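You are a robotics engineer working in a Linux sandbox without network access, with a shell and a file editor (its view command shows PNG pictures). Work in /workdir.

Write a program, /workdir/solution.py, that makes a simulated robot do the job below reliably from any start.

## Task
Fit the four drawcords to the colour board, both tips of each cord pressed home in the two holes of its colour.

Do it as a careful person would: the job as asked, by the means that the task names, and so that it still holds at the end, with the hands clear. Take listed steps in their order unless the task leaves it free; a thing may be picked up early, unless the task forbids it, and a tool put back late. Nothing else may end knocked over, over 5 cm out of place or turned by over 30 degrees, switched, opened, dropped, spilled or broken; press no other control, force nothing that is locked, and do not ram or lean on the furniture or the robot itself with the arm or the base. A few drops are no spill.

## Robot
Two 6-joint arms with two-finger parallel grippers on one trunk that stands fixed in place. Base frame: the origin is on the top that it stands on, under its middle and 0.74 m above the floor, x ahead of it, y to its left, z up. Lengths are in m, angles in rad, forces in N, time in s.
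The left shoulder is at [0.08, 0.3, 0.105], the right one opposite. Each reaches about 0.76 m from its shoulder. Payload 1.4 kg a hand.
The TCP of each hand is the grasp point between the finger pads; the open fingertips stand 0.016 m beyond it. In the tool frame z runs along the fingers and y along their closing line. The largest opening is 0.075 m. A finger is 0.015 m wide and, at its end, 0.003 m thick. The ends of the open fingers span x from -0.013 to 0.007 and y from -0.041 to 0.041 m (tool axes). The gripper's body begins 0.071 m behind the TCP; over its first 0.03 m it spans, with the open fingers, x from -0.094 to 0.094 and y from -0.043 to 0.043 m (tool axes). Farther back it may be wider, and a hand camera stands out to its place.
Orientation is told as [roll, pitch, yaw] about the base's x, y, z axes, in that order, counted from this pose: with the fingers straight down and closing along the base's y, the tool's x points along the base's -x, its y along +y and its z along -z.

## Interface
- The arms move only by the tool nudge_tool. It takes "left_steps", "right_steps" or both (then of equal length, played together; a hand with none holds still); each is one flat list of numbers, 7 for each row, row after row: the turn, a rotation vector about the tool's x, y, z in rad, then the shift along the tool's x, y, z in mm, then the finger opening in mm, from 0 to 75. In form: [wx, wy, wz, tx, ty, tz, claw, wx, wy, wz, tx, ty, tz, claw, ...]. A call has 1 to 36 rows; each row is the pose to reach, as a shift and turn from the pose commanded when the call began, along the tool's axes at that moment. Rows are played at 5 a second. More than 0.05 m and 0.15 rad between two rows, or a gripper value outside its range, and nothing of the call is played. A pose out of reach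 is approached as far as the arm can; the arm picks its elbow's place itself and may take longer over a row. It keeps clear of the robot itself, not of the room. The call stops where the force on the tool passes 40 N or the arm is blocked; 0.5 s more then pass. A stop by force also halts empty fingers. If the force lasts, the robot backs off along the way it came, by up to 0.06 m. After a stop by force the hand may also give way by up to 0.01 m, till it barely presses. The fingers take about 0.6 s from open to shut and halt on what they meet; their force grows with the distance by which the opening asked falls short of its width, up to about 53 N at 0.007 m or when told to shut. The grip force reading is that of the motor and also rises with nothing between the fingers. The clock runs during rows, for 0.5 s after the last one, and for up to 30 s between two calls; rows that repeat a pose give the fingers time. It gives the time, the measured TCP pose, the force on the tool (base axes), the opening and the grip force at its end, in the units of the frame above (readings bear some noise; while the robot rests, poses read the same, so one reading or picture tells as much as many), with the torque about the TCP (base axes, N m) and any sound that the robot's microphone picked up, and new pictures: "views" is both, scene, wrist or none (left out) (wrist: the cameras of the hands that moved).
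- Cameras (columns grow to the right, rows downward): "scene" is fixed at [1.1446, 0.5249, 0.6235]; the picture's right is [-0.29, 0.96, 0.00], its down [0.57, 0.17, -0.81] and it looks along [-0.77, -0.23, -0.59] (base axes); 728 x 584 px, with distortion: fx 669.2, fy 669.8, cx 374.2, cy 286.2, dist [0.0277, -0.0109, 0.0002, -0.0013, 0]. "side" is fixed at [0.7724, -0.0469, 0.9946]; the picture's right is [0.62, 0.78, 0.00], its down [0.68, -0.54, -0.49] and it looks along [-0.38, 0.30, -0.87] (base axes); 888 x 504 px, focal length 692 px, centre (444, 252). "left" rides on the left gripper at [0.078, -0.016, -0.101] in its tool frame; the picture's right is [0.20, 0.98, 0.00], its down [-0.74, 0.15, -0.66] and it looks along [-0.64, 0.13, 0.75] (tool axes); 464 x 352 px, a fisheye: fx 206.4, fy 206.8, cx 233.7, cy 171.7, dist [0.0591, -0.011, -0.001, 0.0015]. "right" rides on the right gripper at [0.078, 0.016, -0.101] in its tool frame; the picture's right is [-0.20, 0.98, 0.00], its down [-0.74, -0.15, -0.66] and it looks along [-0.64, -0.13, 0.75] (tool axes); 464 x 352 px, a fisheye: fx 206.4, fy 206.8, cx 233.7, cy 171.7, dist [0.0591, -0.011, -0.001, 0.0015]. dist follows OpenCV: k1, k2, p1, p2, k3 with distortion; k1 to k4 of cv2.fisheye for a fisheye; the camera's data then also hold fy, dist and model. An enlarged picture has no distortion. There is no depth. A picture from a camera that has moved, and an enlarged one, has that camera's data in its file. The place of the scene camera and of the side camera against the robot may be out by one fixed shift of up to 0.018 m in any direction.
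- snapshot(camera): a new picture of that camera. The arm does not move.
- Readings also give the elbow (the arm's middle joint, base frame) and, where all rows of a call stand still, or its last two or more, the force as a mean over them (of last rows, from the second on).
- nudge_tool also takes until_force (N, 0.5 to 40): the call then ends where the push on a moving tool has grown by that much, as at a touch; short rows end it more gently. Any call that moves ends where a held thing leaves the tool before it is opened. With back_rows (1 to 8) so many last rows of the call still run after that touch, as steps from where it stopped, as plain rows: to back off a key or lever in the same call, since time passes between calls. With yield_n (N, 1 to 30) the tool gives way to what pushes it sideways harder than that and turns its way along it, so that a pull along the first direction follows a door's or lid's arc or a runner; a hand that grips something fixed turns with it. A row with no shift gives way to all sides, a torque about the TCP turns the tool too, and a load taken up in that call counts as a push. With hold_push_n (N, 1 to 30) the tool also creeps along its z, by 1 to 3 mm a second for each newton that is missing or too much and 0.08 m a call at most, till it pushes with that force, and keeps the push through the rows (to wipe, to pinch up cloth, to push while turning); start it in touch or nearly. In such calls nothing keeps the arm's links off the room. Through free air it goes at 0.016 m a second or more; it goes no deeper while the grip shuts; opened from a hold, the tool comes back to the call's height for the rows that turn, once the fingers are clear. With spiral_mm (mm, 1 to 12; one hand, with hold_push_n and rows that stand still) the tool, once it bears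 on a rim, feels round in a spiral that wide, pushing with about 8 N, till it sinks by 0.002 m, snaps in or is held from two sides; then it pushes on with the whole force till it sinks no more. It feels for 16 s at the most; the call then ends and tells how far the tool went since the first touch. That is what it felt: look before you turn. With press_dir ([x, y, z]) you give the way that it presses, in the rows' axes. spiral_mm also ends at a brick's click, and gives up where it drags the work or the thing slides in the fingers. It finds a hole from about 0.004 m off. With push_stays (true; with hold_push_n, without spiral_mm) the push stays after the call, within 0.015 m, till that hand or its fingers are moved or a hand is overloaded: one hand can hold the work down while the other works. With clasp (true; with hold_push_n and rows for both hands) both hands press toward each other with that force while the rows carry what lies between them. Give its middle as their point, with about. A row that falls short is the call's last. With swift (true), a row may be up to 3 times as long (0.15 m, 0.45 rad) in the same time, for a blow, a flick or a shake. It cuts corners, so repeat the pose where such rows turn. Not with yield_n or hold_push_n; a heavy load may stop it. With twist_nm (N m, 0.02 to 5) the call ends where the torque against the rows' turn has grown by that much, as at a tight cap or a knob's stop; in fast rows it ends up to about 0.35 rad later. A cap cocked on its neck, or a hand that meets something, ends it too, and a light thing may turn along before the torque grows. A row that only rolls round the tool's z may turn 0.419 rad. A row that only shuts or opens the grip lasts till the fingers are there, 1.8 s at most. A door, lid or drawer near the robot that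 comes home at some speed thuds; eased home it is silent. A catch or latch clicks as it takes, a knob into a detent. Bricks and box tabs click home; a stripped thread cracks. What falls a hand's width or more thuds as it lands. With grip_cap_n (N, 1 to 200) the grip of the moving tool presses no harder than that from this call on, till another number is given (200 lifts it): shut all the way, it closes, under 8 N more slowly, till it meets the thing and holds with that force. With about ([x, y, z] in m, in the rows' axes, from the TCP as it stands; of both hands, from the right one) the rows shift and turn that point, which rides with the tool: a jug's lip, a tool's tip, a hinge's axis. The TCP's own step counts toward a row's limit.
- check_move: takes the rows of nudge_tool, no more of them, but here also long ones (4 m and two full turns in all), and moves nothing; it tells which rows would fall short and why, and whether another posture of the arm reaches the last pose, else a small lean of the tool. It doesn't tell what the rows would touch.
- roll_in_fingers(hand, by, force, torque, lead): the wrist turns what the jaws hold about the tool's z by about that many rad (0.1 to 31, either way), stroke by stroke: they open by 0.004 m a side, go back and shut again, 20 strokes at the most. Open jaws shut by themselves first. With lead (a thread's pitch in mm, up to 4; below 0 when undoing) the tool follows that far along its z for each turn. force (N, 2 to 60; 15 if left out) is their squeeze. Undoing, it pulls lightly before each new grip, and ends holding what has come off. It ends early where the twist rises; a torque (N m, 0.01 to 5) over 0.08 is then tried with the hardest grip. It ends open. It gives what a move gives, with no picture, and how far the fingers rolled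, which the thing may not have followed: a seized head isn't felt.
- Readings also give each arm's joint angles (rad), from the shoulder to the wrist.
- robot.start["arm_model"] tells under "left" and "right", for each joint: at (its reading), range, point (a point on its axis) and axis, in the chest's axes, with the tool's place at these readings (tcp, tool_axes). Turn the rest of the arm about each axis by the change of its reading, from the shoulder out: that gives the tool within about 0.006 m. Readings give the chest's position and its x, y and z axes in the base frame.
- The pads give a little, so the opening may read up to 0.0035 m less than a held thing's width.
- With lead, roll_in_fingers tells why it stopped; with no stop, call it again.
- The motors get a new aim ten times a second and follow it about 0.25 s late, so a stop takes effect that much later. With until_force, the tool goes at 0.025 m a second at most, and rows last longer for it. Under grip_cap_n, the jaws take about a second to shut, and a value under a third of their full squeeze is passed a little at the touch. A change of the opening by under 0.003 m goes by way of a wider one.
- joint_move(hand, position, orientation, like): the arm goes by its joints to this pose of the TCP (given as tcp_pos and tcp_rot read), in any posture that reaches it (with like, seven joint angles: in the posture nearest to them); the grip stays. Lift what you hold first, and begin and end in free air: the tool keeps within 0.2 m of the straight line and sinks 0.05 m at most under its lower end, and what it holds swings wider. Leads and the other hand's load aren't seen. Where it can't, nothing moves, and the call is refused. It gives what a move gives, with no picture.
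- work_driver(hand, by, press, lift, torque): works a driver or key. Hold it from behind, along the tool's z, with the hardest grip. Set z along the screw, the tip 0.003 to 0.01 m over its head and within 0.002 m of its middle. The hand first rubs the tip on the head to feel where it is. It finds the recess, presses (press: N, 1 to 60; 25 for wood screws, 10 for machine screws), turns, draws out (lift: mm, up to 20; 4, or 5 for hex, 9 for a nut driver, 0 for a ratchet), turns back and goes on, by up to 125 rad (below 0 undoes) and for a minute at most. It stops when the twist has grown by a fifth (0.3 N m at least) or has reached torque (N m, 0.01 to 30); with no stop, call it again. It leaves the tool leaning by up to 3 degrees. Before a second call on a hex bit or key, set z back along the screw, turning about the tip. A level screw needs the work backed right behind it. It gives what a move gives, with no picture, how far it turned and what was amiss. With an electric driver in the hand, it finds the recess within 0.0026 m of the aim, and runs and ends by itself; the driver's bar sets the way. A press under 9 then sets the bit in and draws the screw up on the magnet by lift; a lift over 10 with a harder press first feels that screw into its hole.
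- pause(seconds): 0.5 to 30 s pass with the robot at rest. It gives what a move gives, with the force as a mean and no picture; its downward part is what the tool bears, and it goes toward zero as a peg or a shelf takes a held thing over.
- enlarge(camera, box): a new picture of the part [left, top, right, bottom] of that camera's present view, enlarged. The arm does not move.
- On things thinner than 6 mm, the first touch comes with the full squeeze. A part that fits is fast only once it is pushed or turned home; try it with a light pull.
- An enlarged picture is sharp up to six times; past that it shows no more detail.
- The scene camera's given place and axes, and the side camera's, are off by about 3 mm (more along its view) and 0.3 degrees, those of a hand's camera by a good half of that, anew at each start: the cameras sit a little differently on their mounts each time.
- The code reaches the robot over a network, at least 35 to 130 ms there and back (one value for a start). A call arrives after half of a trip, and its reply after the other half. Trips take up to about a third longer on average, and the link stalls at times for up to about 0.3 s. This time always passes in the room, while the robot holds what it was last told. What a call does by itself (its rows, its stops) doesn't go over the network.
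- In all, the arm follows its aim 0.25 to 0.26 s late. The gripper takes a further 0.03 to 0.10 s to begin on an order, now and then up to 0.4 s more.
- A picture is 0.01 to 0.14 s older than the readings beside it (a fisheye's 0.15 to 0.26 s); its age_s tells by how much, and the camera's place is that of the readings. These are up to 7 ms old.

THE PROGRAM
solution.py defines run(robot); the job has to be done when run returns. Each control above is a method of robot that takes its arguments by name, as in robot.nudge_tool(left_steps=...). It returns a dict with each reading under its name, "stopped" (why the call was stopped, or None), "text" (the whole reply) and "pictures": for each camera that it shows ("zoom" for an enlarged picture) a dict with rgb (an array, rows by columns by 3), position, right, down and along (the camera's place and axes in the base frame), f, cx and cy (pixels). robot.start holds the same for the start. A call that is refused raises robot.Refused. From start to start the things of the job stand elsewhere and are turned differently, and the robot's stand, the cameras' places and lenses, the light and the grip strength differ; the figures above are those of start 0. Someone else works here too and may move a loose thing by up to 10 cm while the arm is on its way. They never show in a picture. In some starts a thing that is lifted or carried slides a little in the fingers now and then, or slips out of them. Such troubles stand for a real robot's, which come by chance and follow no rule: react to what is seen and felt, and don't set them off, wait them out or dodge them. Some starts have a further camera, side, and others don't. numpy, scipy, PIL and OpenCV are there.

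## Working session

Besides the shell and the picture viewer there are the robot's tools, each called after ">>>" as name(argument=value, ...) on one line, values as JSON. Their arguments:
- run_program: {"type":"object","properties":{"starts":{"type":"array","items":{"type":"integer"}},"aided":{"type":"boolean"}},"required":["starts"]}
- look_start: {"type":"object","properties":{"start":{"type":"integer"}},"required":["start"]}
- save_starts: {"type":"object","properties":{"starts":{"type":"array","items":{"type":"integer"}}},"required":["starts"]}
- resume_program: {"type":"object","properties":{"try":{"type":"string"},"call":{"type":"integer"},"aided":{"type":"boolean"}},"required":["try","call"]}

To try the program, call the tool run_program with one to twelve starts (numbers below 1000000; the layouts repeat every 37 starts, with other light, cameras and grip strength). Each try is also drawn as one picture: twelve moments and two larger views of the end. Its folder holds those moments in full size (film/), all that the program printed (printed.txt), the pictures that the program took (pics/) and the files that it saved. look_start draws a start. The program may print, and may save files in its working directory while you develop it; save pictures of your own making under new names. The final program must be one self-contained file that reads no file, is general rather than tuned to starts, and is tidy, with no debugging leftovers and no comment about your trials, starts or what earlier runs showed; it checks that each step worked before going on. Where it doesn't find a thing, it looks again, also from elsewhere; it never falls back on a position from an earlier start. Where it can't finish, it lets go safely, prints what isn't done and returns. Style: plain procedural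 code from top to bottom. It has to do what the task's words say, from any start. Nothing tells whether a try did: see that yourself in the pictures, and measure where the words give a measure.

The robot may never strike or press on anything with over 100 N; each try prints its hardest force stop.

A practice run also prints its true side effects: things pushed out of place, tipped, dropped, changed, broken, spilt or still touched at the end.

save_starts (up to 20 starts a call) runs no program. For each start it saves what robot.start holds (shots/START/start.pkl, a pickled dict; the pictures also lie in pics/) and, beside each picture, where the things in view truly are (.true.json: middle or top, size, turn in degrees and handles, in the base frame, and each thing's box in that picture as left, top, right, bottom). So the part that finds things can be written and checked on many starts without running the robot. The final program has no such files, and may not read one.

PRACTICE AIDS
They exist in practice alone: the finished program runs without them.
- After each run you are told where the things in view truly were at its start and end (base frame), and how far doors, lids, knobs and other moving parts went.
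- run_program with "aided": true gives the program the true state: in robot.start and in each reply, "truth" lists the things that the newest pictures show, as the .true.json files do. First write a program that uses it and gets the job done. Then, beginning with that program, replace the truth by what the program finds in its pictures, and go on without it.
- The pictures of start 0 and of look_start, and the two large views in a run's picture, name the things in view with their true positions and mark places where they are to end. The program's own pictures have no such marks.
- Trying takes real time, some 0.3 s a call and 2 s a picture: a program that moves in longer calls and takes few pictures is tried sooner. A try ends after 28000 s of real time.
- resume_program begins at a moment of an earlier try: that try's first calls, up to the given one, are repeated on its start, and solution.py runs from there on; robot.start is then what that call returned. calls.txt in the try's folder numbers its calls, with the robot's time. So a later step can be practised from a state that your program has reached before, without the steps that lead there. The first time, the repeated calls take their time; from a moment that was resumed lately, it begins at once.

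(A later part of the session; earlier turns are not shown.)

>>> run_program(starts=[0,2,7,11,21,26], aided=true)

```text
start 0: the program ran to its end; ended at 613 s after 420 calls; force stops 0; side effects: orange drawcord front is still touched; orange drawcord is still touched; picture: runs/021_start0/film.png
truly, at the start (base frame, m): green drawcord middle [0.575, 0.359, 0.003]; green cord tip middle [0.593, 0.276, 0.006], turned 60.0 degrees; green cord tip middle [0.614, 0.313, 0.006], turned 60.0 degrees; red drawcord middle [0.31, 0.123, 0.003]; red cord tip middle [0.349, 0.049, 0.006], turned 43.0 degrees; red cord tip middle [0.38, 0.077, 0.006], turned 43.0 degrees; blue drawcord middle [0.674, 0.5, 0.003]; blue cord tip middle [0.695, 0.419, 0.006], turned 29.0 degrees; blue cord tip middle [0.732, 0.44, 0.006], turned 29.0 degrees; orange drawcord middle [0.426, 0.201, 0.003]; orange cord tip middle [0.49, 0.183, 0.006], turned 60.0 degrees; orange cord tip middle [0.511, 0.219, 0.006], turned 60.0 degrees; mailer right front ear middle [0.107, -0.21, 0.002], turned to -0.0 degrees (shut 90.0, open 0.0); label middle [0.168, 0.023, 0.075], turned 45.0 degrees; label feeder middle [0.141, 0.05, 0.038], turned 45.0 degrees; mailer right inner wall middle [0.098, -0.1, 0.002], turned to 0.0 degrees (shut 90.0, open 0.0)
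truly, at the end (base frame, m): green drawcord middle [0.575, 0.359, 0.003]; green cord tip middle [0.593, 0.276, 0.006], turned 60.0 degrees; green cord tip middle [0.614, 0.313, 0.006], turned 60.0 degrees; red drawcord middle [0.31, 0.123, 0.003]; red cord tip middle [0.349, 0.049, 0.006], turned 43.0 degrees; red cord tip middle [0.38, 0.077, 0.006], turned 43.0 degrees; blue drawcord middle [0.674, 0.5, 0.003]; blue cord tip middle [0.695, 0.419, 0.006], turned 29.0 degrees; blue cord tip middle [0.732, 0.44, 0.006], turned 29.0 degrees; orange drawcord middle [0.45, 0.439, 0.082]; orange cord tip middle [0.458, 0.423, 0.09], turned -127.0 degrees; orange cord tip middle [0.427, 0.37, 0.066], turned -60.0 degrees; stock carton middle [0.272, 0.675, 0.06], turned 41.0 degrees; mailer right front ear middle [0.107, -0.21, 0.002], turned to -0.0 degrees (shut 90.0, open 0.0); mailer right inner wall middle [0.098, -0.1, 0.002], turned to 0.0 degrees (shut 90.0, open 0.0); mailer right wall top middle [0.076, -0.122, 0.002], turned to 0.0 degrees (shut 90.0, open 0.0)
truly, parts that move: mailer right front ear turns from 90 (shut) to 0 (open) degrees: -0 at the start, -0 to -0 on the way, -0 at the end; mailer right inner wall turns from 90 (shut) to 0 (open) degrees: 0 at the start, 0 to 0 on the way, 0 at the end; mailer right wall top turns from 90 (shut) to 0 (open) degrees: 0 at the start, 0 to 0 on the way, 0 at the end; mailer front wall turns from 90 (shut) to 0 (open) degrees: 0 at the start, 0 to 0 on the way, 0 at the end
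capped
calls 420 pictures 170 cpu 46 no side []

start 2: the program ran to its end; ended at 589 s after 420 calls; force stops 0; side effects: none; picture: runs/021_start2/film.png
truly, at the start (base frame, m): green drawcord middle [0.515, 0.487, 0.003]; green cord tip middle [0.573, 0.427, 0.006], turned 59.0 degrees; green cord tip middle [0.595, 0.463, 0.006], turned 59.0 degrees; red drawcord middle [0.305, 0.107, 0.003]; red cord tip middle [0.351, 0.037, 0.006], turned 49.0 degrees; red cord tip middle [0.379, 0.069, 0.006], turned 48.0 degrees; blue drawcord middle [0.635, 0.483, 0.003]; blue cord tip middle [0.705, 0.438, 0.006], turned 73.0 degrees; blue cord tip middle [0.718, 0.478, 0.006], turned 73.0 degrees; orange drawcord middle [0.375, 0.182, 0.003]; orange cord tip middle [0.452, 0.151, 0.006], turned 83.0 degrees; orange cord tip middle [0.457, 0.193, 0.006], turned 83.0 degrees; stock carton middle [0.272, 0.675, 0.06], turned 41.0 degrees; mailer right front ear middle [0.107, -0.21, 0.002], turned to -0.0 degrees (shut 90.0, open 0.0); mailer right inner wall middle [0.098, -0.1, 0.002], turned to 0.0 degrees (shut 90.0, open 0.0); mailer right wall top middle [0.076, -0.122, 0.002], turned to 0.0 degrees (shut 90.0, open 0.0)
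truly, at the end (base frame, m): green drawcord middle [0.335, 0.371, 0.061]; green cord tip middle [0.306, 0.357, 0.015], turned -2.0 degrees; green cord tip middle [0.352, 0.32, 0.029], turned -25.0 degrees; red drawcord middle [0.4, 0.324, 0.1]; red cord tip middle [0.388, 0.355, 0.029], turned -25.0 degrees; red cord tip middle [0.451, 0.292, 0.029], turned 103.0 degrees; blue drawcord middle [0.437, 0.359, 0.102]; blue cord tip middle [0.423, 0.391, 0.029], turned -14.0 degrees; blue cord tip middle [0.487, 0.327, 0.029], turned 114.0 degrees; orange drawcord middle [0.464, 0.372, 0.067]; orange cord tip middle [0.458, 0.426, 0.029], turned -10.0 degrees; orange cord tip middle [0.522, 0.362, 0.03], turned 114.0 degrees; stock carton middle [0.272, 0.675, 0.06], turned 41.0 degrees; mailer right front ear middle [0.107, -0.21, 0.002], turned to -0.0 degrees (shut 90.0, open 0.0); mailer right inner wall middle [0.098, -0.1, 0.002], turned to 0.0 degrees (shut 90.0, open 0.0); mailer right wall top middle [0.076, -0.122, 0.002], turned to 0.0 degrees (shut 90.0, open 0.0)
truly, parts that move: mailer right front ear turns from 90 (shut) to 0 (open) degrees: -0 at the start, -0 to -0 on the way, -0 at the end; mailer right inner wall turns from 90 (shut) to 0 (open) degrees: 0 at the start, 0 to 0 on the way, 0 at the end; mailer right wall top turns from 90 (shut) to 0 (open) degrees: 0 at the start, 0 to 0 on the way, 0 at the end; mailer front wall turns from 90 (shut) to 0 (open) degrees: 0 at the start, 0 to 0 on the way, 0 at the end
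capped
calls 420 pictures 209 cpu 61 no side [1, 2, 3, 4, 5, 6, 7]

start 7: the program ran to its end; ended at 612 s after 420 calls; force stops 0; side effects: none; picture: runs/021_start7/film.png
truly, at the start (base frame, m): green drawcord middle [0.479, 0.493, 0.003]; green cord tip middle [0.545, 0.442, 0.006], turned 67.0 degrees; green cord tip middle [0.562, 0.481, 0.006], turned 67.0 degrees; red drawcord middle [0.396, 0.133, 0.003]; red cord tip middle [0.411, 0.051, 0.006], turned 25.0 degrees; red cord tip middle [0.449, 0.069, 0.006], turned 25.0 degrees; blue drawcord middle [0.53, 0.57, 0.003]; blue cord tip middle [0.597, 0.52, 0.006], turned 68.0 degrees; blue cord tip middle [0.613, 0.559, 0.006], turned 68.0 degrees; orange drawcord middle [0.372, 0.203, 0.004]; orange cord tip middle [0.44, 0.163, 0.006], turned 65.0 degrees; orange cord tip middle [0.458, 0.201, 0.006], turned 65.0 degrees; stock carton middle [0.272, 0.675, 0.06], turned 41.0 degrees; mailer right front ear middle [0.107, -0.21, 0.002], turned to -0.0 degrees (shut 90.0, open 0.0); mailer right inner wall middle [0.098, -0.1, 0.002], turned to 0.0 degrees (shut 90.0, open 0.0); mailer right wall top middle [0.076, -0.122, 0.002], turned to 0.0 degrees (shut 90.0, open 0.0)
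truly, at the end (base frame, m): green drawcord middle [0.478, 0.491, 0.003]; green cord tip middle [0.545, 0.442, 0.006], turned 67.0 degrees; green cord tip middle [0.561, 0.481, 0.006], turned 69.0 degrees; red drawcord middle [0.355, 0.403, 0.067]; red cord tip middle [0.411, 0.443, 0.008], turned 19.0 degrees; red cord tip middle [0.388, 0.355, 0.029], turned -20.0 degrees; blue drawcord middle [0.437, 0.359, 0.102]; blue cord tip middle [0.423, 0.391, 0.029], turned -14.0 degrees; blue cord tip middle [0.487, 0.327, 0.03], turned 113.0 degrees; orange drawcord middle [0.482, 0.394, 0.103]; orange cord tip middle [0.458, 0.426, 0.03], turned -9.0 degrees; orange cord tip middle [0.522, 0.363, 0.03], turned 119.0 degrees; mailer right front ear middle [0.107, -0.21, 0.002], turned to -0.0 degrees (shut 90.0, open 0.0); label middle [0.168, 0.023, 0.075], turned 45.0 degrees; label feeder middle [0.141, 0.05, 0.038], turned 45.0 degrees; mailer right inner wall middle [0.098, -0.1, 0.002], turned to 0.0 degrees (shut 90.0, open 0.0)
truly, parts that move: mailer right front ear turns from 90 (shut) to 0 (open) degrees: -0 at the start, -0 to -0 on the way, -0 at the end; mailer right inner wall turns from 90 (shut) to 0 (open) degrees: 0 at the start, 0 to 0 on the way, 0 at the end; mailer right wall top turns from 90 (shut) to 0 (open) degrees: 0 at the start, 0 to 0 on the way, 0 at the end; mailer front wall turns from 90 (shut) to 0 (open) degrees: 0 at the start, 0 to 0 on the way, 0 at the end
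capped
calls 420 pictures 206 cpu 65 no side [3, 4, 5, 6, 7]

start 11: the program ran to its end; ended at 593 s after 420 calls; force stops 0; side effects: none; picture: runs/021_start11/film.png
truly, at the start (base frame, m): green drawcord middle [0.542, 0.471, 0.003]; green cord tip middle [0.611, 0.424, 0.006], turned 69.0 degrees; green cord tip middle [0.626, 0.463, 0.006], turned 69.0 degrees; red drawcord middle [0.286, 0.108, 0.003]; red cord tip middle [0.325, 0.032, 0.006], turned 42.0 degrees; red cord tip middle [0.363, 0.072, 0.006], turned 50.0 degrees; blue drawcord middle [0.546, 0.585, 0.003]; blue cord tip middle [0.594, 0.516, 0.006], turned 49.0 degrees; blue cord tip middle [0.621, 0.547, 0.006], turned 49.0 degrees; orange drawcord middle [0.373, 0.165, 0.003]; orange cord tip middle [0.447, 0.125, 0.006], turned 76.0 degrees; orange cord tip middle [0.456, 0.162, 0.006], turned 73.0 degrees; stock carton middle [0.272, 0.675, 0.06], turned 41.0 degrees; mailer right front ear middle [0.107, -0.21, 0.002], turned to -0.0 degrees (shut 90.0, open 0.0); mailer right inner wall middle [0.098, -0.1, 0.002], turned to 0.0 degrees (shut 90.0, open 0.0); mailer right wall top middle [0.076, -0.122, 0.002], turned to 0.0 degrees (shut 90.0, open 0.0)
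truly, at the end (base frame, m): green drawcord middle [0.336, 0.374, 0.052]; green cord tip middle [0.3, 0.305, 0.01], turned -41.0 degrees; green cord tip middle [0.352, 0.32, 0.029], turned -25.0 degrees; red drawcord middle [0.447, 0.307, 0.055]; red cord tip middle [0.452, 0.292, 0.029], turned -119.0 degrees; red cord tip middle [0.388, 0.355, 0.03], turned -31.0 degrees; blue drawcord middle [0.439, 0.337, 0.059]; blue cord tip middle [0.423, 0.39, 0.029], turned -14.0 degrees; blue cord tip middle [0.486, 0.327, 0.029], turned 118.0 degrees; orange drawcord middle [0.513, 0.382, 0.055]; orange cord tip middle [0.458, 0.426, 0.029], turned -11.0 degrees; orange cord tip middle [0.522, 0.363, 0.029], turned 167.0 degrees; label middle [0.168, 0.023, 0.075], turned 45.0 degrees; label feeder middle [0.141, 0.05, 0.038], turned 45.0 degrees; mailer right front ear middle [0.107, -0.21, 0.002], turned to -0.0 degrees (shut 90.0, open 0.0); mailer right inner wall middle [0.098, -0.1, 0.002], turned to 0.0 degrees (shut 90.0, open 0.0)
truly, parts that move: mailer right front ear turns from 90 (shut) to 0 (open) degrees: -0 at the start, -0 to -0 on the way, -0 at the end; mailer right inner wall turns from 90 (shut) to 0 (open) degrees: 0 at the start, 0 to 0 on the way, 0 at the end; mailer right wall top turns from 90 (shut) to 0 (open) degrees: 0 at the start, 0 to 0 on the way, 0 at the end; mailer front wall turns from 90 (shut) to 0 (open) degrees: 0 at the start, 0 to 0 on the way, 0 at the end
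capped
calls 420 pictures 187 cpu 50 no side [1, 2, 3, 4, 5, 6, 7]

start 21: the program ran to its end; ended at 574 s after 420 calls; force stops 0; side effects: blue drawcord front is still touched; picture: runs/021_start21/film.png
truly, at the start (base frame, m): green drawcord middle [0.544, 0.527, 0.003]; green cord tip middle [0.575, 0.449, 0.006], turned 36.0 degrees; green cord tip middle [0.609, 0.474, 0.006], turned 36.0 degrees; red drawcord middle [0.35, 0.094, 0.003]; red cord tip middle [0.357, 0.011, 0.006], turned 19.0 degrees; red cord tip middle [0.397, 0.024, 0.006], turned 19.0 degrees; blue drawcord middle [0.596, 0.368, 0.003]; blue cord tip middle [0.663, 0.312, 0.006], turned 79.0 degrees; blue cord tip middle [0.671, 0.353, 0.006], turned 79.0 degrees; orange drawcord middle [0.371, 0.214, 0.003]; orange cord tip middle [0.429, 0.162, 0.006], turned 53.0 degrees; orange cord tip middle [0.455, 0.195, 0.006], turned 53.0 degrees; stock carton middle [0.272, 0.675, 0.06], turned 41.0 degrees; mailer right front ear middle [0.107, -0.21, 0.002], turned to -0.0 degrees (shut 90.0, open 0.0); mailer right inner wall middle [0.098, -0.1, 0.002], turned to 0.0 degrees (shut 90.0, open 0.0); mailer right wall top middle [0.076, -0.122, 0.002], turned to 0.0 degrees (shut 90.0, open 0.0)
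truly, at the end (base frame, m): green drawcord middle [0.544, 0.527, 0.003]; green cord tip middle [0.575, 0.449, 0.006], turned 36.0 degrees; green cord tip middle [0.609, 0.474, 0.006], turned 36.0 degrees; red drawcord middle [0.35, 0.094, 0.003]; red cord tip middle [0.357, 0.011, 0.006], turned 19.0 degrees; red cord tip middle [0.397, 0.024, 0.006], turned 19.0 degrees; blue drawcord middle [0.292, 0.508, 0.003]; blue cord tip middle [0.38, 0.539, 0.008], turned 141.0 degrees; blue cord tip middle [0.305, 0.594, 0.006], turned 170.0 degrees; orange drawcord middle [0.408, 0.456, 0.026]; orange cord tip middle [0.458, 0.426, 0.03], turned -161.0 degrees; orange cord tip middle [0.406, 0.551, 0.008], turned 13.0 degrees; stock carton middle [0.269, 0.677, 0.06], turned 41.0 degrees; mailer right front ear middle [0.107, -0.21, 0.002], turned to -0.0 degrees (shut 90.0, open 0.0); mailer right inner wall middle [0.098, -0.1, 0.002], turned to 0.0 degrees (shut 90.0, open 0.0); mailer right wall top middle [0.076, -0.122, 0.002], turned to 0.0 degrees (shut 90.0, open 0.0)
truly, parts that move: mailer right front ear turns from 90 (shut) to 0 (open) degrees: -0 at the start, -0 to -0 on the way, -0 at the end; mailer right inner wall turns from 90 (shut) to 0 (open) degrees: 0 at the start, 0 to 0 on the way, 0 at the end; mailer right wall top turns from 90 (shut) to 0 (open) degrees: 0 at the start, 0 to 0 on the way, 0 at the end; mailer front wall turns from 90 (shut) to 0 (open) degrees: 0 at the start, 0 to 0 on the way, 0 at the end
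capped
calls 420 pictures 216 cpu 61 side [7]

start 26: the program ran to its end; ended at 528 s after 420 calls; force stops 0; side effects: none; picture: runs/021_start26/film.png
truly, at the start (base frame, m): green drawcord middle [0.525, 0.49, 0.003]; green cord tip middle [0.581, 0.428, 0.006], turned 57.0 degrees; green cord tip middle [0.604, 0.464, 0.006], turned 57.0 degrees; red drawcord middle [0.307, 0.079, 0.003]; red cord tip middle [0.346, 0.005, 0.006], turned 42.0 degrees; red cord tip middle [0.377, 0.033, 0.006], turned 42.0 degrees; blue drawcord middle [0.647, 0.421, 0.003]; blue cord tip middle [0.69, 0.346, 0.006], turned 69.0 degrees; blue cord tip middle [0.705, 0.385, 0.006], turned 69.0 degrees; orange drawcord middle [0.319, 0.251, 0.003]; orange cord tip middle [0.318, 0.168, 0.006], turned 13.0 degrees; orange cord tip middle [0.359, 0.177, 0.006], turned 13.0 degrees; mailer right front ear middle [0.107, -0.21, 0.002], turned to -0.0 degrees (shut 90.0, open 0.0); label middle [0.168, 0.023, 0.075], turned 45.0 degrees; label feeder middle [0.141, 0.05, 0.038], turned 45.0 degrees; mailer right inner wall middle [0.098, -0.1, 0.002], turned to 0.0 degrees (shut 90.0, open 0.0)
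truly, at the end (base frame, m): green drawcord middle [0.514, 0.481, 0.003]; green cord tip middle [0.573, 0.426, 0.006], turned 59.0 degrees; green cord tip middle [0.583, 0.44, 0.006], turned 44.0 degrees; red drawcord middle [0.307, 0.079, 0.003]; red cord tip middle [0.346, 0.005, 0.006], turned 42.0 degrees; red cord tip middle [0.377, 0.033, 0.006], turned 42.0 degrees; blue drawcord middle [0.348, 0.421, 0.023]; blue cord tip middle [0.342, 0.506, 0.007], turned -63.0 degrees; blue cord tip middle [0.423, 0.39, 0.029], turned 141.0 degrees; orange drawcord middle [0.512, 0.432, 0.084]; orange cord tip middle [0.458, 0.426, 0.029], turned -10.0 degrees; orange cord tip middle [0.522, 0.363, 0.029], turned 17.0 degrees; stock carton middle [0.272, 0.675, 0.06], turned 41.0 degrees; mailer right front ear middle [0.107, -0.21, 0.002], turned to -0.0 degrees (shut 90.0, open 0.0); mailer right inner wall middle [0.098, -0.1, 0.002], turned to 0.0 degrees (shut 90.0, open 0.0); mailer right wall top middle [0.076, -0.122, 0.002], turned to 0.0 degrees (shut 90.0, open 0.0)
truly, parts that move: mailer right front ear turns from 90 (shut) to 0 (open) degrees: -0 at the start, -0 to -0 on the way, -0 at the end; mailer right inner wall turns from 90 (shut) to 0 (open) degrees: 0 at the start, 0 to 0 on the way, 0 at the end; mailer right wall top turns from 90 (shut) to 0 (open) degrees: 0 at the start, 0 to 0 on the way, 0 at the end; mailer front wall turns from 90 (shut) to 0 (open) degrees: 0 at the start, 0 to 0 on the way, 0 at the end
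capped
calls 420 pictures 233 cpu 74 side [5, 6, 7]
```

```bash
cd /workdir; cat > dev/tr.sh <<'E'
#!/bin/bash
# short trace
grep -v "\] press \|\] aim \|\] chart\|\] seating\|\] shut\|\] touch\|heard: snap" /workdir/runs/$1/trace.txt | sed 's/ | .*was/ was/; s/\] in hand 1 [^ ]* [^ ]* [^ ]* az[^ ]*/] hand/; s/\.0\b//g; s/, /,/g; s/  */ /g' | cut -c1-${2:-130}
E
chmod +x dev/tr.sh; dev/tr.sh 021_start2 110
```

```text
[22 36s] survey 9 [2.5 2.8 1.7 1.8 4. 2.9 1.4 2. 2.2] [-0.5,1.7,-5,24.7,8.7,-12,8.7,-9.3,1.8,4.9,6.8,-0.9,1,-1
[23 36s] ===== orange
[30 39s] rough 2 o[-92,-119,7] az-52 tilt87 p[0.71] b0.01 e[-2,-2,1]/90 | o[-125,-144,7] az-51 tilt87 p[0.66] 
[31 39s] examine 4 o[-124,-147,8] az-44 tilt80 p[0.77] b0.01 e[-2,-3,2]/90 | o[-93,-122,10] az-25 tilt60 p[0.7
[31 39s] take 0.006 slant 30 cost 0 [ 0.55 -0.53 -0.64] [-133.7,-137.6,16]
[35 45s] again 1 o[-124,-146,7] az-49 tilt87 p[0.76 0.46] b0.12 e[-2,-2,1]/90 
[38 49s] down [0.4,-3.1,1] F [-1.2,-0.1,5.2] open 0.0235
[52 76s] hand tilt1 p[0. 0.67] b0.01 e[0,-2,1]/4 was [-2,0,15.8] 36 now [-2,0.5,15.7] 36 -0 
[69 98s] examine 0 [[76,47,29,4],[150,100,13,42]]
[76 102s] rough 1 o[152,104,9] az-141 tilt110 p[0.59] b0.04 e[2,4,-4]/42 
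[77 102s] examine 3 o[152,103,8] az-142 tilt108 p[0.71] b0.04 e[2,3,-5]/42 | o[144,90,20] az83 tilt39 p[0.74] 
[81 108s] examine 1 o[150,99,13] az86 tilt41 p[0.75 0.93] b0.03 e[0,-1,0]/42 
[81 108s] take 0.006 slant 32 cost 0.07 [ 0.18 0.16 -0.97] [147.7,94.5,27.6]
[86 117s] down [-1.1,-1,-0.8] F [-0.2,-0.6,0.8] open 0.0318
[99 143s] hand tilt2 p[-0. 0.38] b0.01 e[-1,-2,2]/8 was [-3.9,0,15.3] 32 now [-1.7,-0.1,16.7] 30 0 
[112 161s] seated [6,7]
[112 161s] ===== blue
[119 166s] rough 2 b[294,-100,6] az-59 tilt90 p[0.58] b0.07 e[-2,0,0]/90 | b[257,-121,7] az-55 tilt86 p[0.58] 
[120 166s] examine 6 b[294,-103,7] az-54 tilt83 p[0.84] b0.03 e[-2,-3,1]/90 | b[257,-122,7] az-55 tilt84 p[0.8
[120 166s] take 0.006 slant 34 cost 0.04 [ 0.44 -0.63 -0.64] [249.6,-111,14.7]
[124 173s] again 1 b[258,-120,6] az-58 tilt87 p[0.81 0.31] b0.23 e[-1,-1,0]/90 
[127 178s] down [0.2,-3.5,1.2] F [4.7,1.2,4.7] open 0.0233
[142 211s] hand tilt2 p[-0. 0.64] b0.04 e[0,-2,2]/4 was [0.2,0,14.4] 36 now [-0.2,0.7,14.3] 35 0 
[160 235s] examine 0 [[27,47,29,4],[102,99,12,46]]
[167 241s] rough 0 [[27,47,29,4],[102,99,12,46]]
[174 244s] rough 0 [[27,47,29,4],[102,99,12,46]]
[181 248s] rough 0 [[27,47,29,4],[102,99,12,46]]
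[183 252s] rough 1 b[106,96,7] az138 tilt94 p[0.52] b0.04 e[4,-2,-5]/46 
[186 252s] examine 1 b[101,96,12] az82 tilt42 p[0.11 0.76] b0.20 e[-1,-2,0]/46 
[190 257s] examine 1 b[101,97,12] az84 tilt42 p[0.76 0.11 0.89] b0.22 e[-1,-2,0]/46 
[194 262s] examine 1 b[101,97,12] az84 tilt43 p[0.75 0.89 0.12 0.79] b0.22 e[-1,-2,0]/46 
[194 262s] take 0.006 slant 33 cost 0.16 [ 0.02 0.17 -0.98] [100.8,92.1,26.8]
[199 273s] down [-0,0.2,0.4] F [0.7,-0.6,2.5] open 0.0319
[212 299s] hand tilt0 p[0.01 0.33] b0.03 e[-1,-2,1]/6 was [-1.8,0,14.2] 32 now [-1.1,0.1,15.6] 33 0 
[225 316s] seated [4,5,6,7]
[225 316s] ===== red
[232 322s] rough 2 r[-233,-149,6] az-87 tilt92 p[0.67] b0.01 e[-1,0,0]/90 | r[-275,-151,6] az-88 tilt91 p[0.65
[233 322s] examine 5 r[-233,-151,6] az-87 tilt90 p[0.71] b0.06 e[-1,-2,0]/90 | r[-275,-154,7] az-86 tilt89 p[0
[233 322s] take 0.006 slant 39 cost 0.2 [ 0.05 -0.76 -0.64] [-276,-138.7,14.7]
[237 328s] again 1 r[-276,-155,7] az-86 tilt91 p[0.69 0.45] b0.15 e[-2,-2,1]/90 
[239 331s] down [-0.3,-2,0.1] F [-1.7,0.4,4] open 0.0234
[253 359s] hand tilt3 p[0.18 0.54] b0.01 e[-1,-2,1]/1 was [-2.1,0,14.1] 40 now [-2.6,0.6,13.6] 36 -0 
[267 378s] examine 0 [[-23,47,29,3],[41,97,14,37]]
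[274 384s] rough 1 r[38,83,26] az40 tilt59 p[0.49] b0.00 e[-4,-14,12]/37 
[275 384s] examine 0 [[-23,47,29,3],[41,97,14,37]]
[279 390s] examine 1 r[41,95,14] az92 tilt38 p[0.38 0.93] b0.06 e[-1,-2,0]/37 
[279 390s] take 0.006 slant 32 cost 0.33 [ 0.01 0.09 -1. ] [40.7,91.9,28.4]
[283 400s] down [0.8,-0.9,7.2] F [-0.2,-0.1,6.9] open 0.0318
[292 412s] examine 0 [[-23,47,29,3],[48,97,13,40]]
[299 416s] rough 0 [[-23,47,29,3],[48,97,13,40]]
[306 420s] rough 0 [[-23,47,29,3],[48,97,13,40]]
[313 425s] rough 0 [[-23,47,29,3],[48,97,13,40]]
[315 432s] rough 2 r[52,98,6] az135 tilt89 p[0.71] b0.01 e[3,1,-7]/40 | r[241,60,7] az-15 tilt96 p[0.53] b0.00
[318 432s] examine 1 r[50,96,10] az149 tilt110 p[0. 0.95] b0.00 e[1,-1,-3]/40 
[322 441s] examine 1 r[48,95,14] az80 tilt40 p[0.97 0.14 0.91] b0.07 e[0,-2,1]/40 
[323 441s] examine 0 [[-23,47,29,3],[48,97,13,40]]
[323 441s] take 0.006 slant 44 cost 0.54 [ 0.17 -0.09 -0.98] [45.3,91.9,29.9]
[327 452s] down [-0.1,1.5,-0.8] F [0.3,-0.5,1.6] open 0.032
[340 477s] hand tilt1 p[0.21 0.33] b0.04 e[0,-2,1]/2 was [-3.8,0,16.1] 44 now [-4,0.5,16.1] 41 -0 
[350 492s] seated [2,3,4,5,6,7]
[350 492s] ===== green
[357 498s] rough 2 g[157,-34,6] az-76 tilt91 p[0.64] b0.08 e[-1,-1,0]/90 | g[195,-25,7] az-83 tilt95 p[0.61] b
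[358 498s] examine 5 g[194,-28,8] az-57 tilt71 p[0.76] b0.05 e[-3,-4,2]/90 | g[152,-42,13] az-24 tilt47 p[0.72
[362 503s] examine 2 g[196,-25,6] az-74 tilt88 p[0.74 0.89] b0.06 e[-2,-1,0]/90 | g[157,-34,6] az-75 tilt90 p[
[362 503s] take 0.006 slant 38 cost 0.04 [ 0.21 -0.74 -0.64] [191.7,-10.4,14.7]
[366 509s] again 1 g[196,-25,6] az-74 tilt89 p[0.74 0.36] b0.20 e[-1,-1,0]/90 
[369 514s] down [0.6,-0.8,0.1] F [0,0.3,3.2] open 0.0235
[383 543s] hand tilt3 p[0.21 0.43] b0.03 e[0,-2,1]/1 was [-1.7,0,15.7] 38 now [-1.9,0.5,15.4] 36 -0 
[397 562s] examine 0 [[-68,103,16,2],[-74,47,29,3]]
[404 568s] rough 1 g[-63,115,6] az-108 tilt91 p[0.69] b0.03 e[4,12,-10]/2 
[407 568s] examine 2 g[-68,102,16] az10 tilt3 p[0.8 0.88] b0.03 e[0,-1,0]/2 | g[-74,84,32] az-107 tilt83 p[ 0.
[407 568s] take 0.006 slant 33 cost 0.08 [-0.43 -0.25 -0.87] [-63,104.5,30.5]
[411 577s] down [0.7,0.7,1.3] F [1.7,3.6,4.2] open 0.0316
[420 589s] examine 1 g[-80,109,11] az68 tilt69 p[ 0.74 -0.13] b0.13 e[1,3,-4]/28 
```

View /workdir/runs/021_start11/shots0.jpg

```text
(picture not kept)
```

```bash
cd /workdir; dev/tr.sh 021_start0 100 | grep -v "rough 0\|survey"; echo; dev/tr.sh 021_start21 100 | grep -v "rough 0\|survey"
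```

```text
[23 35s] ===== orange
[30 38s] rough 2 o[-33,-138,7] az-80 tilt84 p[0.74] b0.01 e[0,-1,1]/90 | o[-74,-149,6] az-74 tilt88 
[31 38s] examine 5 o[-73,-149,7] az-85 tilt81 p[0.75] b0.03 e[1,-2,1]/90 | o[-32,-138,7] az-84 tilt8
[31 38s] take 0.006 slant 41 cost 0.1 [ 0.06 -0.64 -0.77] [-73.9,-135.2,16.9]
[35 44s] again 1 o[-74,-148,6] az-77 tilt88 p[0.74 0.74] b0.04 e[-1,-1,0]/90 
[37 48s] down [1.1,0.2,0.1] F [-0.3,0.5,5.6] open 0.0245
[52 77s] hand tilt2 p[0.4 0.26] b0.01 e[-2,-2,5]/5 was [-2,0,14.9] 48 now [-2.8,0.1,14.3] 48 -0 
[68 95s] hand tilt2 p[0.41 0.25] b0.01 e[-2,-2,5]/4 was [-2.6,0.1,14.1] 48 now [-2.8,0.1,14.2] 48 -0
[121 171s] examine 1 o[46,123,15] az131 tilt25 p[0.48 0. ] b0.03 e[-31,77,-14]/2 
[125 174s] examine 0 [[77,46,29,2],[61,35,35,38]]
[132 179s] rough 1 o[48,38,28] az179 tilt91 p[0.64] b0.01 e[-13,3,-7]/38 
[133 179s] examine 3 o[55,37,30] az8 tilt76 p[0.79] b0.01 e[-6,2,-5]/38 | o[63,31,38] az66 tilt35 p[
[137 184s] examine 1 o[60,33,36] az60 tilt37 p[0.8 0.65] b0.03 e[-1,-2,1]/38 
[137 184s] take 0.006 slant 32 cost 0.09 [ 0.19 -0.01 -0.98] [57.1,31.2,50.2]
[142 194s] down [5.5,-6.5,4.5] F [0.7,-0.6,2.6] open 0.0315
[152 207s] examine 0 [[75,46,29,1],[9,48,29,85]]
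[159 211s] rough 1 o[12,42,29] az-40 tilt95 p[0.6] b0.02 e[3,-6,0]/85 
[160 211s] examine 3 o[9,45,29] az135 tilt81 p[0.79] b0.03 e[0,-3,0]/85 | o[18,38,36] az167 tilt29 p
[164 216s] examine 2 o[8,45,29] az135 tilt81 p[0.78 0.64] b0.07 e[0,-2,0]/85 | o[19,37,37] az165 til
[164 216s] take 0.006 slant 30 cost 0.01 [ 0.38 0.32 -0.87] [70.5,41.2,43.2]
[168 224s] down [-1.1,-2.3,-3.4] F [-0.2,-0.4,1] open 0.0317
 ! 170 228.3 None ['heard: pop']
[183 255s] hand tilt0 p[0.29 0.67] b0.01 e[-1,-2,1]/1 was [0.5,0,13.4] 30 now [0.7,0.9,12.5] 30 -0 
[200 277s] examine 0 [[76,47,29,1],[6,60,28,86]]
[207 282s] rough 1 o[9,54,29] az-48 tilt96 p[0.62] b0.03 e[3,-6,1]/86 
[208 282s] examine 3 o[6,58,29] az131 tilt85 p[0.8] b0.02 e[0,-3,1]/86 | o[18,49,38] az172 tilt29 p[
[212 286s] examine 2 o[6,58,29] az131 tilt85 p[0.8 0.71] b0.05 e[0,-2,1]/86 | o[20,47,39] az178 tilt
[212 286s] take 0.006 slant 30 cost 0.01 [ 0.38 0.32 -0.87] [70.5,41.2,43.2]
[216 295s] down [-1.9,-3.3,-5.3] F [-0.9,-1.3,2.1] open 0.0319
 ! 218 299.2 None ['heard: pop']
[231 326s] hand tilt5 p[0.29 0.48] b0.01 e[-1,-3,1]/11 was [3.3,0,12.4] 29 now [2.4,0.3,11.7] 24 0 
[246 348s] examine 0 [[75,46,29,3],[6,53,28,86]]
[253 352s] rough 1 o[9,48,29] az-43 tilt97 p[0.66] b0.03 e[3,-5,1]/86 
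[254 352s] examine 3 o[7,51,29] az137 tilt85 p[0.8] b0.03 e[1,-2,1]/86 | o[19,42,39] az165 tilt26 p[
[258 357s] examine 2 o[6,51,29] az136 tilt85 p[0.8 0.64] b0.07 e[0,-2,1]/86 | o[17,43,36] az167 tilt
[258 357s] take 0.006 slant 30 cost 0.01 [ 0.38 0.32 -0.87] [70.5,41.2,43.2]
[262 365s] down [-1.8,-3.2,-5.4] F [-0.7,-1.5,2.2] open 0.0318
 ! 264 369.6 None ['heard: pop']
[277 396s] hand tilt1 p[0.35 0.61] b0.01 e[-1,-2,0]/2 was [3.6,0,12.7] 29 now [3,0.4,12] 28 -0 
[291 415s] examine 0 [[75,46,29,2],[7,56,28,86]]
[298 420s] rough 1 o[11,50,29] az-42 tilt94 p[0.58] b0.04 e[4,-6,1]/86 
[299 420s] examine 2 o[7,54,29] az134 tilt85 p[0.79] b0.03 e[0,-2,1]/86 | o[28,39,46] az167 tilt28 p
[303 425s] examine 2 o[7,54,29] az134 tilt85 p[0.8 0.62] b0.08 e[0,-2,1]/86 | o[19,45,37] az170 tilt
[303 425s] take 0.006 slant 30 cost 0.01 [ 0.38 0.32 -0.87] [70.5,41.2,43.2]
[307 434s] down [-1.5,-2.3,-5.2] F [0,-1.4,2.4] open 0.0318
 ! 309 437.7 None ['heard: pop']
[322 464s] hand tilt1 p[0.44 0.69] b0.01 e[0,-3,1]/0 was [2.9,0,12.2] 29 now [2.6,0.7,11] 28 -0 
[337 482s] hand tilt0 p[0.43 0.64] b0.01 e[-1,-2,1]/1 was [2,0.7,12] 28 now [2.5,0.6,11.1] 29 -0 
[351 501s] examine 0 [[76,47,29,1],[9,31,28,87]]
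[358 505s] rough 1 o[8,29,28] az156 tilt89 p[0.59] b0.05 e[-1,-2,0]/87 
[359 505s] examine 3 o[13,27,29] az-25 tilt96 p[0.68] b0.05 e[4,-4,1]/87 | o[21,21,37] az131 tilt24 
[363 511s] examine 1 o[9,29,28] az155 tilt87 p[0.81 0.67] b0.09 e[0,-2,0]/87 
[363 511s] take 0.006 slant 30 cost 0.01 [ 0.38 0.32 -0.87] [70.5,41.2,43.2]
[367 519s] down [-1.2,-2.1,-4.9] F [0.1,-0.7,2.9] open 0.0317
 ! 369 522.8 None ['heard: pop']
[382 550s] hand tilt5 p[0.37 0.45] b0.03 e[-1,-2,0]/10 was [-2.2,0,19.2] 30 now [-0.6,-0.2,19.2] 25 
[396 570s] examine 0 [[75,46,29,4],[10,34,29,85]]
[403 574s] rough 1 o[10,31,29] az151 tilt85 p[0.7] b0.04 e[-1,-3,0]/85 
[404 574s] examine 2 o[10,31,29] az152 tilt86 p[0.74] b0.05 e[0,-2,0]/85 | o[42,11,56] az138 tilt27 
[408 580s] examine 1 o[10,31,29] az152 tilt86 p[0.77 0.53] b0.09 e[0,-2,0]/85 
[408 580s] take 0.006 slant 30 cost 0.01 [ 0.38 0.32 -0.87] [70.5,41.2,43.2]
[413 589s] down [-0.9,-1.5,-3.2] F [-0.2,-0.7,0.7] open 0.0315
 ! 415 593.4 None ['heard: pop']

[26 37s] ===== orange
[38 40s] rough 4 o[-132,-120,6] az-80 tilt89 p[0.83] b0.02 e[-1,-1,0]/90 | o[-91,-114,6] az-82 tilt9
[40 40s] examine 2 o[-132,-120,6] az-82 tilt90 p[0.77 0.72] b0.07 e[-1,-1,0]/90 | o[-90,-114,6] az-8
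[40 40s] take 0.006 slant 40 cost 0.14 [ 0.11 -0.76 -0.64] [-134.1,-104.8,14.7]
[45 48s] again 1 o[-132,-120,7] az-79 tilt95 p[0.75 0.71 0.55] b0.12 e[0,-1,1]/90 
[48 53s] down [0.4,-0.2,0.8] F [-3.5,4.1,8.4] open 0.0236
[63 79s] hand tilt2 p[0.18 0.31 0.22] b0.06 e[-1,-1,0]/4 was [-5.3,0,18] 44 now [-5.1,0.1,18.8] 43 0
[79 101s] examine 0 [[76,47,29,2],[42,92,16,19]]
[117 123s] rough 2 o[34,92,26] az92 tilt92 p[0.53] b0.09 e[-4,-2,3]/55 | o[45,95,10] az68 tilt66 p[0
[121 123s] examine 1 o[37,91,23] az62 tilt57 p[ 0.76 -0.12 0.74] b0.12 e[-1,-3,0]/55 
[121 123s] take 0.006 slant 33 cost 0.04 [ 0.33 0.3 -0.89] [31.9,84.3,35.8]
[126 135s] down [1.1,-2.8,2.9] F [0.4,-1.4,1.7] open 0.0319
[136 148s] examine 1 o[75,172,6] az62 tilt91 p[0.82 0.84 0.94] b0.02 e[-2,-2,0]/90 
[136 148s] take 0.006 slant -71 cost 0.15 [ 0.16 0.3 -0.94] [71.7,165.3,16.8]
[141 157s] again 1 o[75,172,6] az63 tilt92 p[ 0.8 -0.07 0.79] b0.07 e[-1,-2,0]/92 
[143 161s] down [3.4,-1.2,1.4] F [-0.5,-0.1,4.2] open 0.0238
[155 178s] examine 1 o[123,172,7] az45 tilt96 p[0.84 0.82 0.9 ] b0.01 e[-1,-1,-1]/96 
[155 178s] take 0.006 slant 56 cost 0.28 [ 0.45 0.46 -0.77] [112.9,162.4,15.9]
[160 184s] again 1 o[122,172,7] az45 tilt96 p[ 0.85 -0.08 0.86] b0.17 e[-1,-2,-1]/96 
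[163 189s] down [0.4,1.5,-0.6] F [-2.7,-1.3,6.3] open 0.0239
[175 205s] examine 1 o[126,171,7] az44 tilt96 p[0.86 0.82 0.88] b0.01 e[-2,-1,-1]/98 
[175 205s] take 0.006 slant -76 cost 0.39 [ 0.24 0.24 -0.94] [120.8,165.6,16.8]
[180 214s] again 1 o[127,169,8] az45 tilt96 p[ 0.87 -0.13 0.69] b0.13 e[0,-3,0]/98 
[182 218s] down [2.9,-1.4,-0.6] F [-0.7,0.6,3.8] open 0.0234
[194 234s] examine 1 o[119,185,7] az56 tilt100 p[0.86 0.83 0.88] b0.01 e[-1,-1,-1]/102 
[194 234s] take 0.006 slant -75 cost 0.29 [ 0.37 0.26 -0.89] [112.7,178.7,17.5]
[199 244s] again 1 o[119,184,7] az55 tilt100 p[ 0.86 -0.12 0.63] b0.12 e[-1,-2,-1]/102 
[202 248s] down [0.9,2.1,1.6] F [-0.6,0,4.5] open 0.024
[214 265s] examine 1 o[125,179,7] az52 tilt99 p[0.86 0.83 0.87] b0.02 e[-1,-1,-1]/101 
[214 265s] take 0.006 slant -81 cost 0.57 [ 0.02 0.38 -0.93] [122.6,172.5,17.6]
[219 273s] again 1 o[125,180,7] az52 tilt99 p[ 0.85 -0.15 0.7 ] b0.15 e[-1,0,-1]/101 
[221 277s] down [-0.8,0.8,1] F [0.1,-1.7,4.5] open 0.0238
[233 292s] examine 1 o[131,173,7] az48 tilt99 p[0.85 0.79 0.87] b0.02 e[-2,-1,-1]/101 
[233 292s] take 0.006 slant 59 cost 0.63 [ 0.43 0.48 -0.77] [122.5,163.6,15.9]
[238 299s] again 1 o[131,173,7] az49 tilt99 p[0.86 0.12 0.87] b0.02 e[-2,-2,-1]/101 
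[241 304s] down [-1,1.4,-0.7] F [-0.5,-1.7,4.3] open 0.0239
[253 320s] examine 1 o[116,188,7] az59 tilt99 p[0.86 0.83 0.87] b0.01 e[-1,-1,-1]/101 
[253 320s] take 0.006 slant 59 cost 0.35 [ 0.33 0.55 -0.77] [109.8,177.4,15.9]
[258 328s] again 1 o[116,188,7] az59 tilt99 p[0.86 0.16 0.87] b0.02 e[-1,-1,-1]/101 
[260 332s] down [-1.2,0.2,-0.8] F [1.5,0.3,6.2] open 0.0237
[272 347s] examine 1 o[121,183,7] az55 tilt98 p[0.86 0.83 0.89] b0.01 e[-1,-2,-1]/100 
[272 347s] take 0.006 slant -87 cost 0.69 [ 0.24 0.04 -0.97] [115.9,179.4,17.4]
[277 356s] again 1 o[121,182,8] az54 tilt98 p[ 0.87 -0.01 0.69] b0.31 e[-1,-3,0]/100 
[279 360s] down [0.3,-0.6,0.5] F [-0.3,-2.6,6.9] open 0.0237
[291 375s] examine 1 o[125,174,7] az46 tilt99 p[0.85 0.83 0.89] b0.01 e[-1,-1,-1]/100 
[291 375s] take 0.006 slant -89 cost 1.01 [-0. 0.24 -0.97] [122.5,168.7,17.4]
[296 384s] again 1 o[125,174,7] az47 tilt98 p[ 0.85 -0.93 0.66] b0.93 e[-1,-1,-1]/100 
[301 392s] examine 1 o[125,174,7] az46 tilt99 p[0.85 0.83 0.88] b0.01 e[-1,-1,-1]/100 
[301 392s] take 0.006 slant 30 cost 0.03 [ 0.38 0.32 -0.87] [70.5,41.2,43.2]
[306 404s] down [-1.2,0.6,-5.4] F [-2.1,-1.1,4.8] open 0.032
 ! 308 408 None ['heard: pop']
[322 435s] hand tilt0 p[0.51 0.09 0.5 ] b0.12 e[-1,-2,1]/1 was [1.4,0,11.6] 30 now [1.9,0.2,11] 30 -
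[341 456s] hand tilt0 p[0.52 0.11 0.53] b0.11 e[-1,-2,1]/1 was [1.9,0.2,11] 30 now [1.9,0.1,10.8] 31
[356 476s] examine 1 o[129,143,6] az40 tilt90 p[0.87 0.79 0.82] b0.01 e[-1,-2,0]/90 
[356 476s] take 0.006 slant 50 cost 0.21 [ 0.49 0.41 -0.77] [118.2,134,15.9]
[363 488s] again 1 o[129,144,6] az40 tilt91 p[ 0.87 -0.08 0.82] b0.17 e[-2,-2,0]/90 
[366 492s] down [-1.8,-1.1,-0.2] F [0.6,0.5,5.3] open 0.0235
[378 506s] examine 1 o[121,187,7] az56 tilt98 p[0.86 0.83 0.88] b0.01 e[-1,-1,-1]/101 
[378 506s] take 0.006 slant -73 cost 0.57 [ 0.36 0.27 -0.89] [115,180.7,17.5]
[383 515s] again 1 o[121,185,8] az56 tilt97 p[ 0.86 -0.13 0.71] b0.13 e[-1,-3,0]/101 
[386 521s] down [2,-1.1,1.5] F [-1.3,-0.3,2.9] open 0.0235
[393 531s] seated [7]
[393 531s] ===== blue
[405 536s] rough 4 b[174,-156,6] az-57 tilt89 p[0.75] b0.04 e[-1,-1,0]/90 | b[139,-179,6] az-58 tilt
[407 536s] examine 2 b[174,-156,6] az-56 tilt88 p[0.7 0.84] b0.10 e[-1,-1,0]/90 | b[139,-179,6] az-5
[407 536s] shift to [90.9,178.5,15.9] 62 cost 0.6
[407 536s] take 0.006 slant 49 cost 0.12 [ 0.36 -0.54 -0.77] [131.7,-167.7,15.9]
[412 548s] again 1 b[140,-180,7] az-56 tilt89 p[0.7 0.22 0.75] b0.17 e[-1,-1,1]/90 
[415 553s] down [1.4,-0.6,1.9] F [2.9,0.8,4.1] open 0.0238
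```

View /workdir/runs/021_start0/shots0.jpg

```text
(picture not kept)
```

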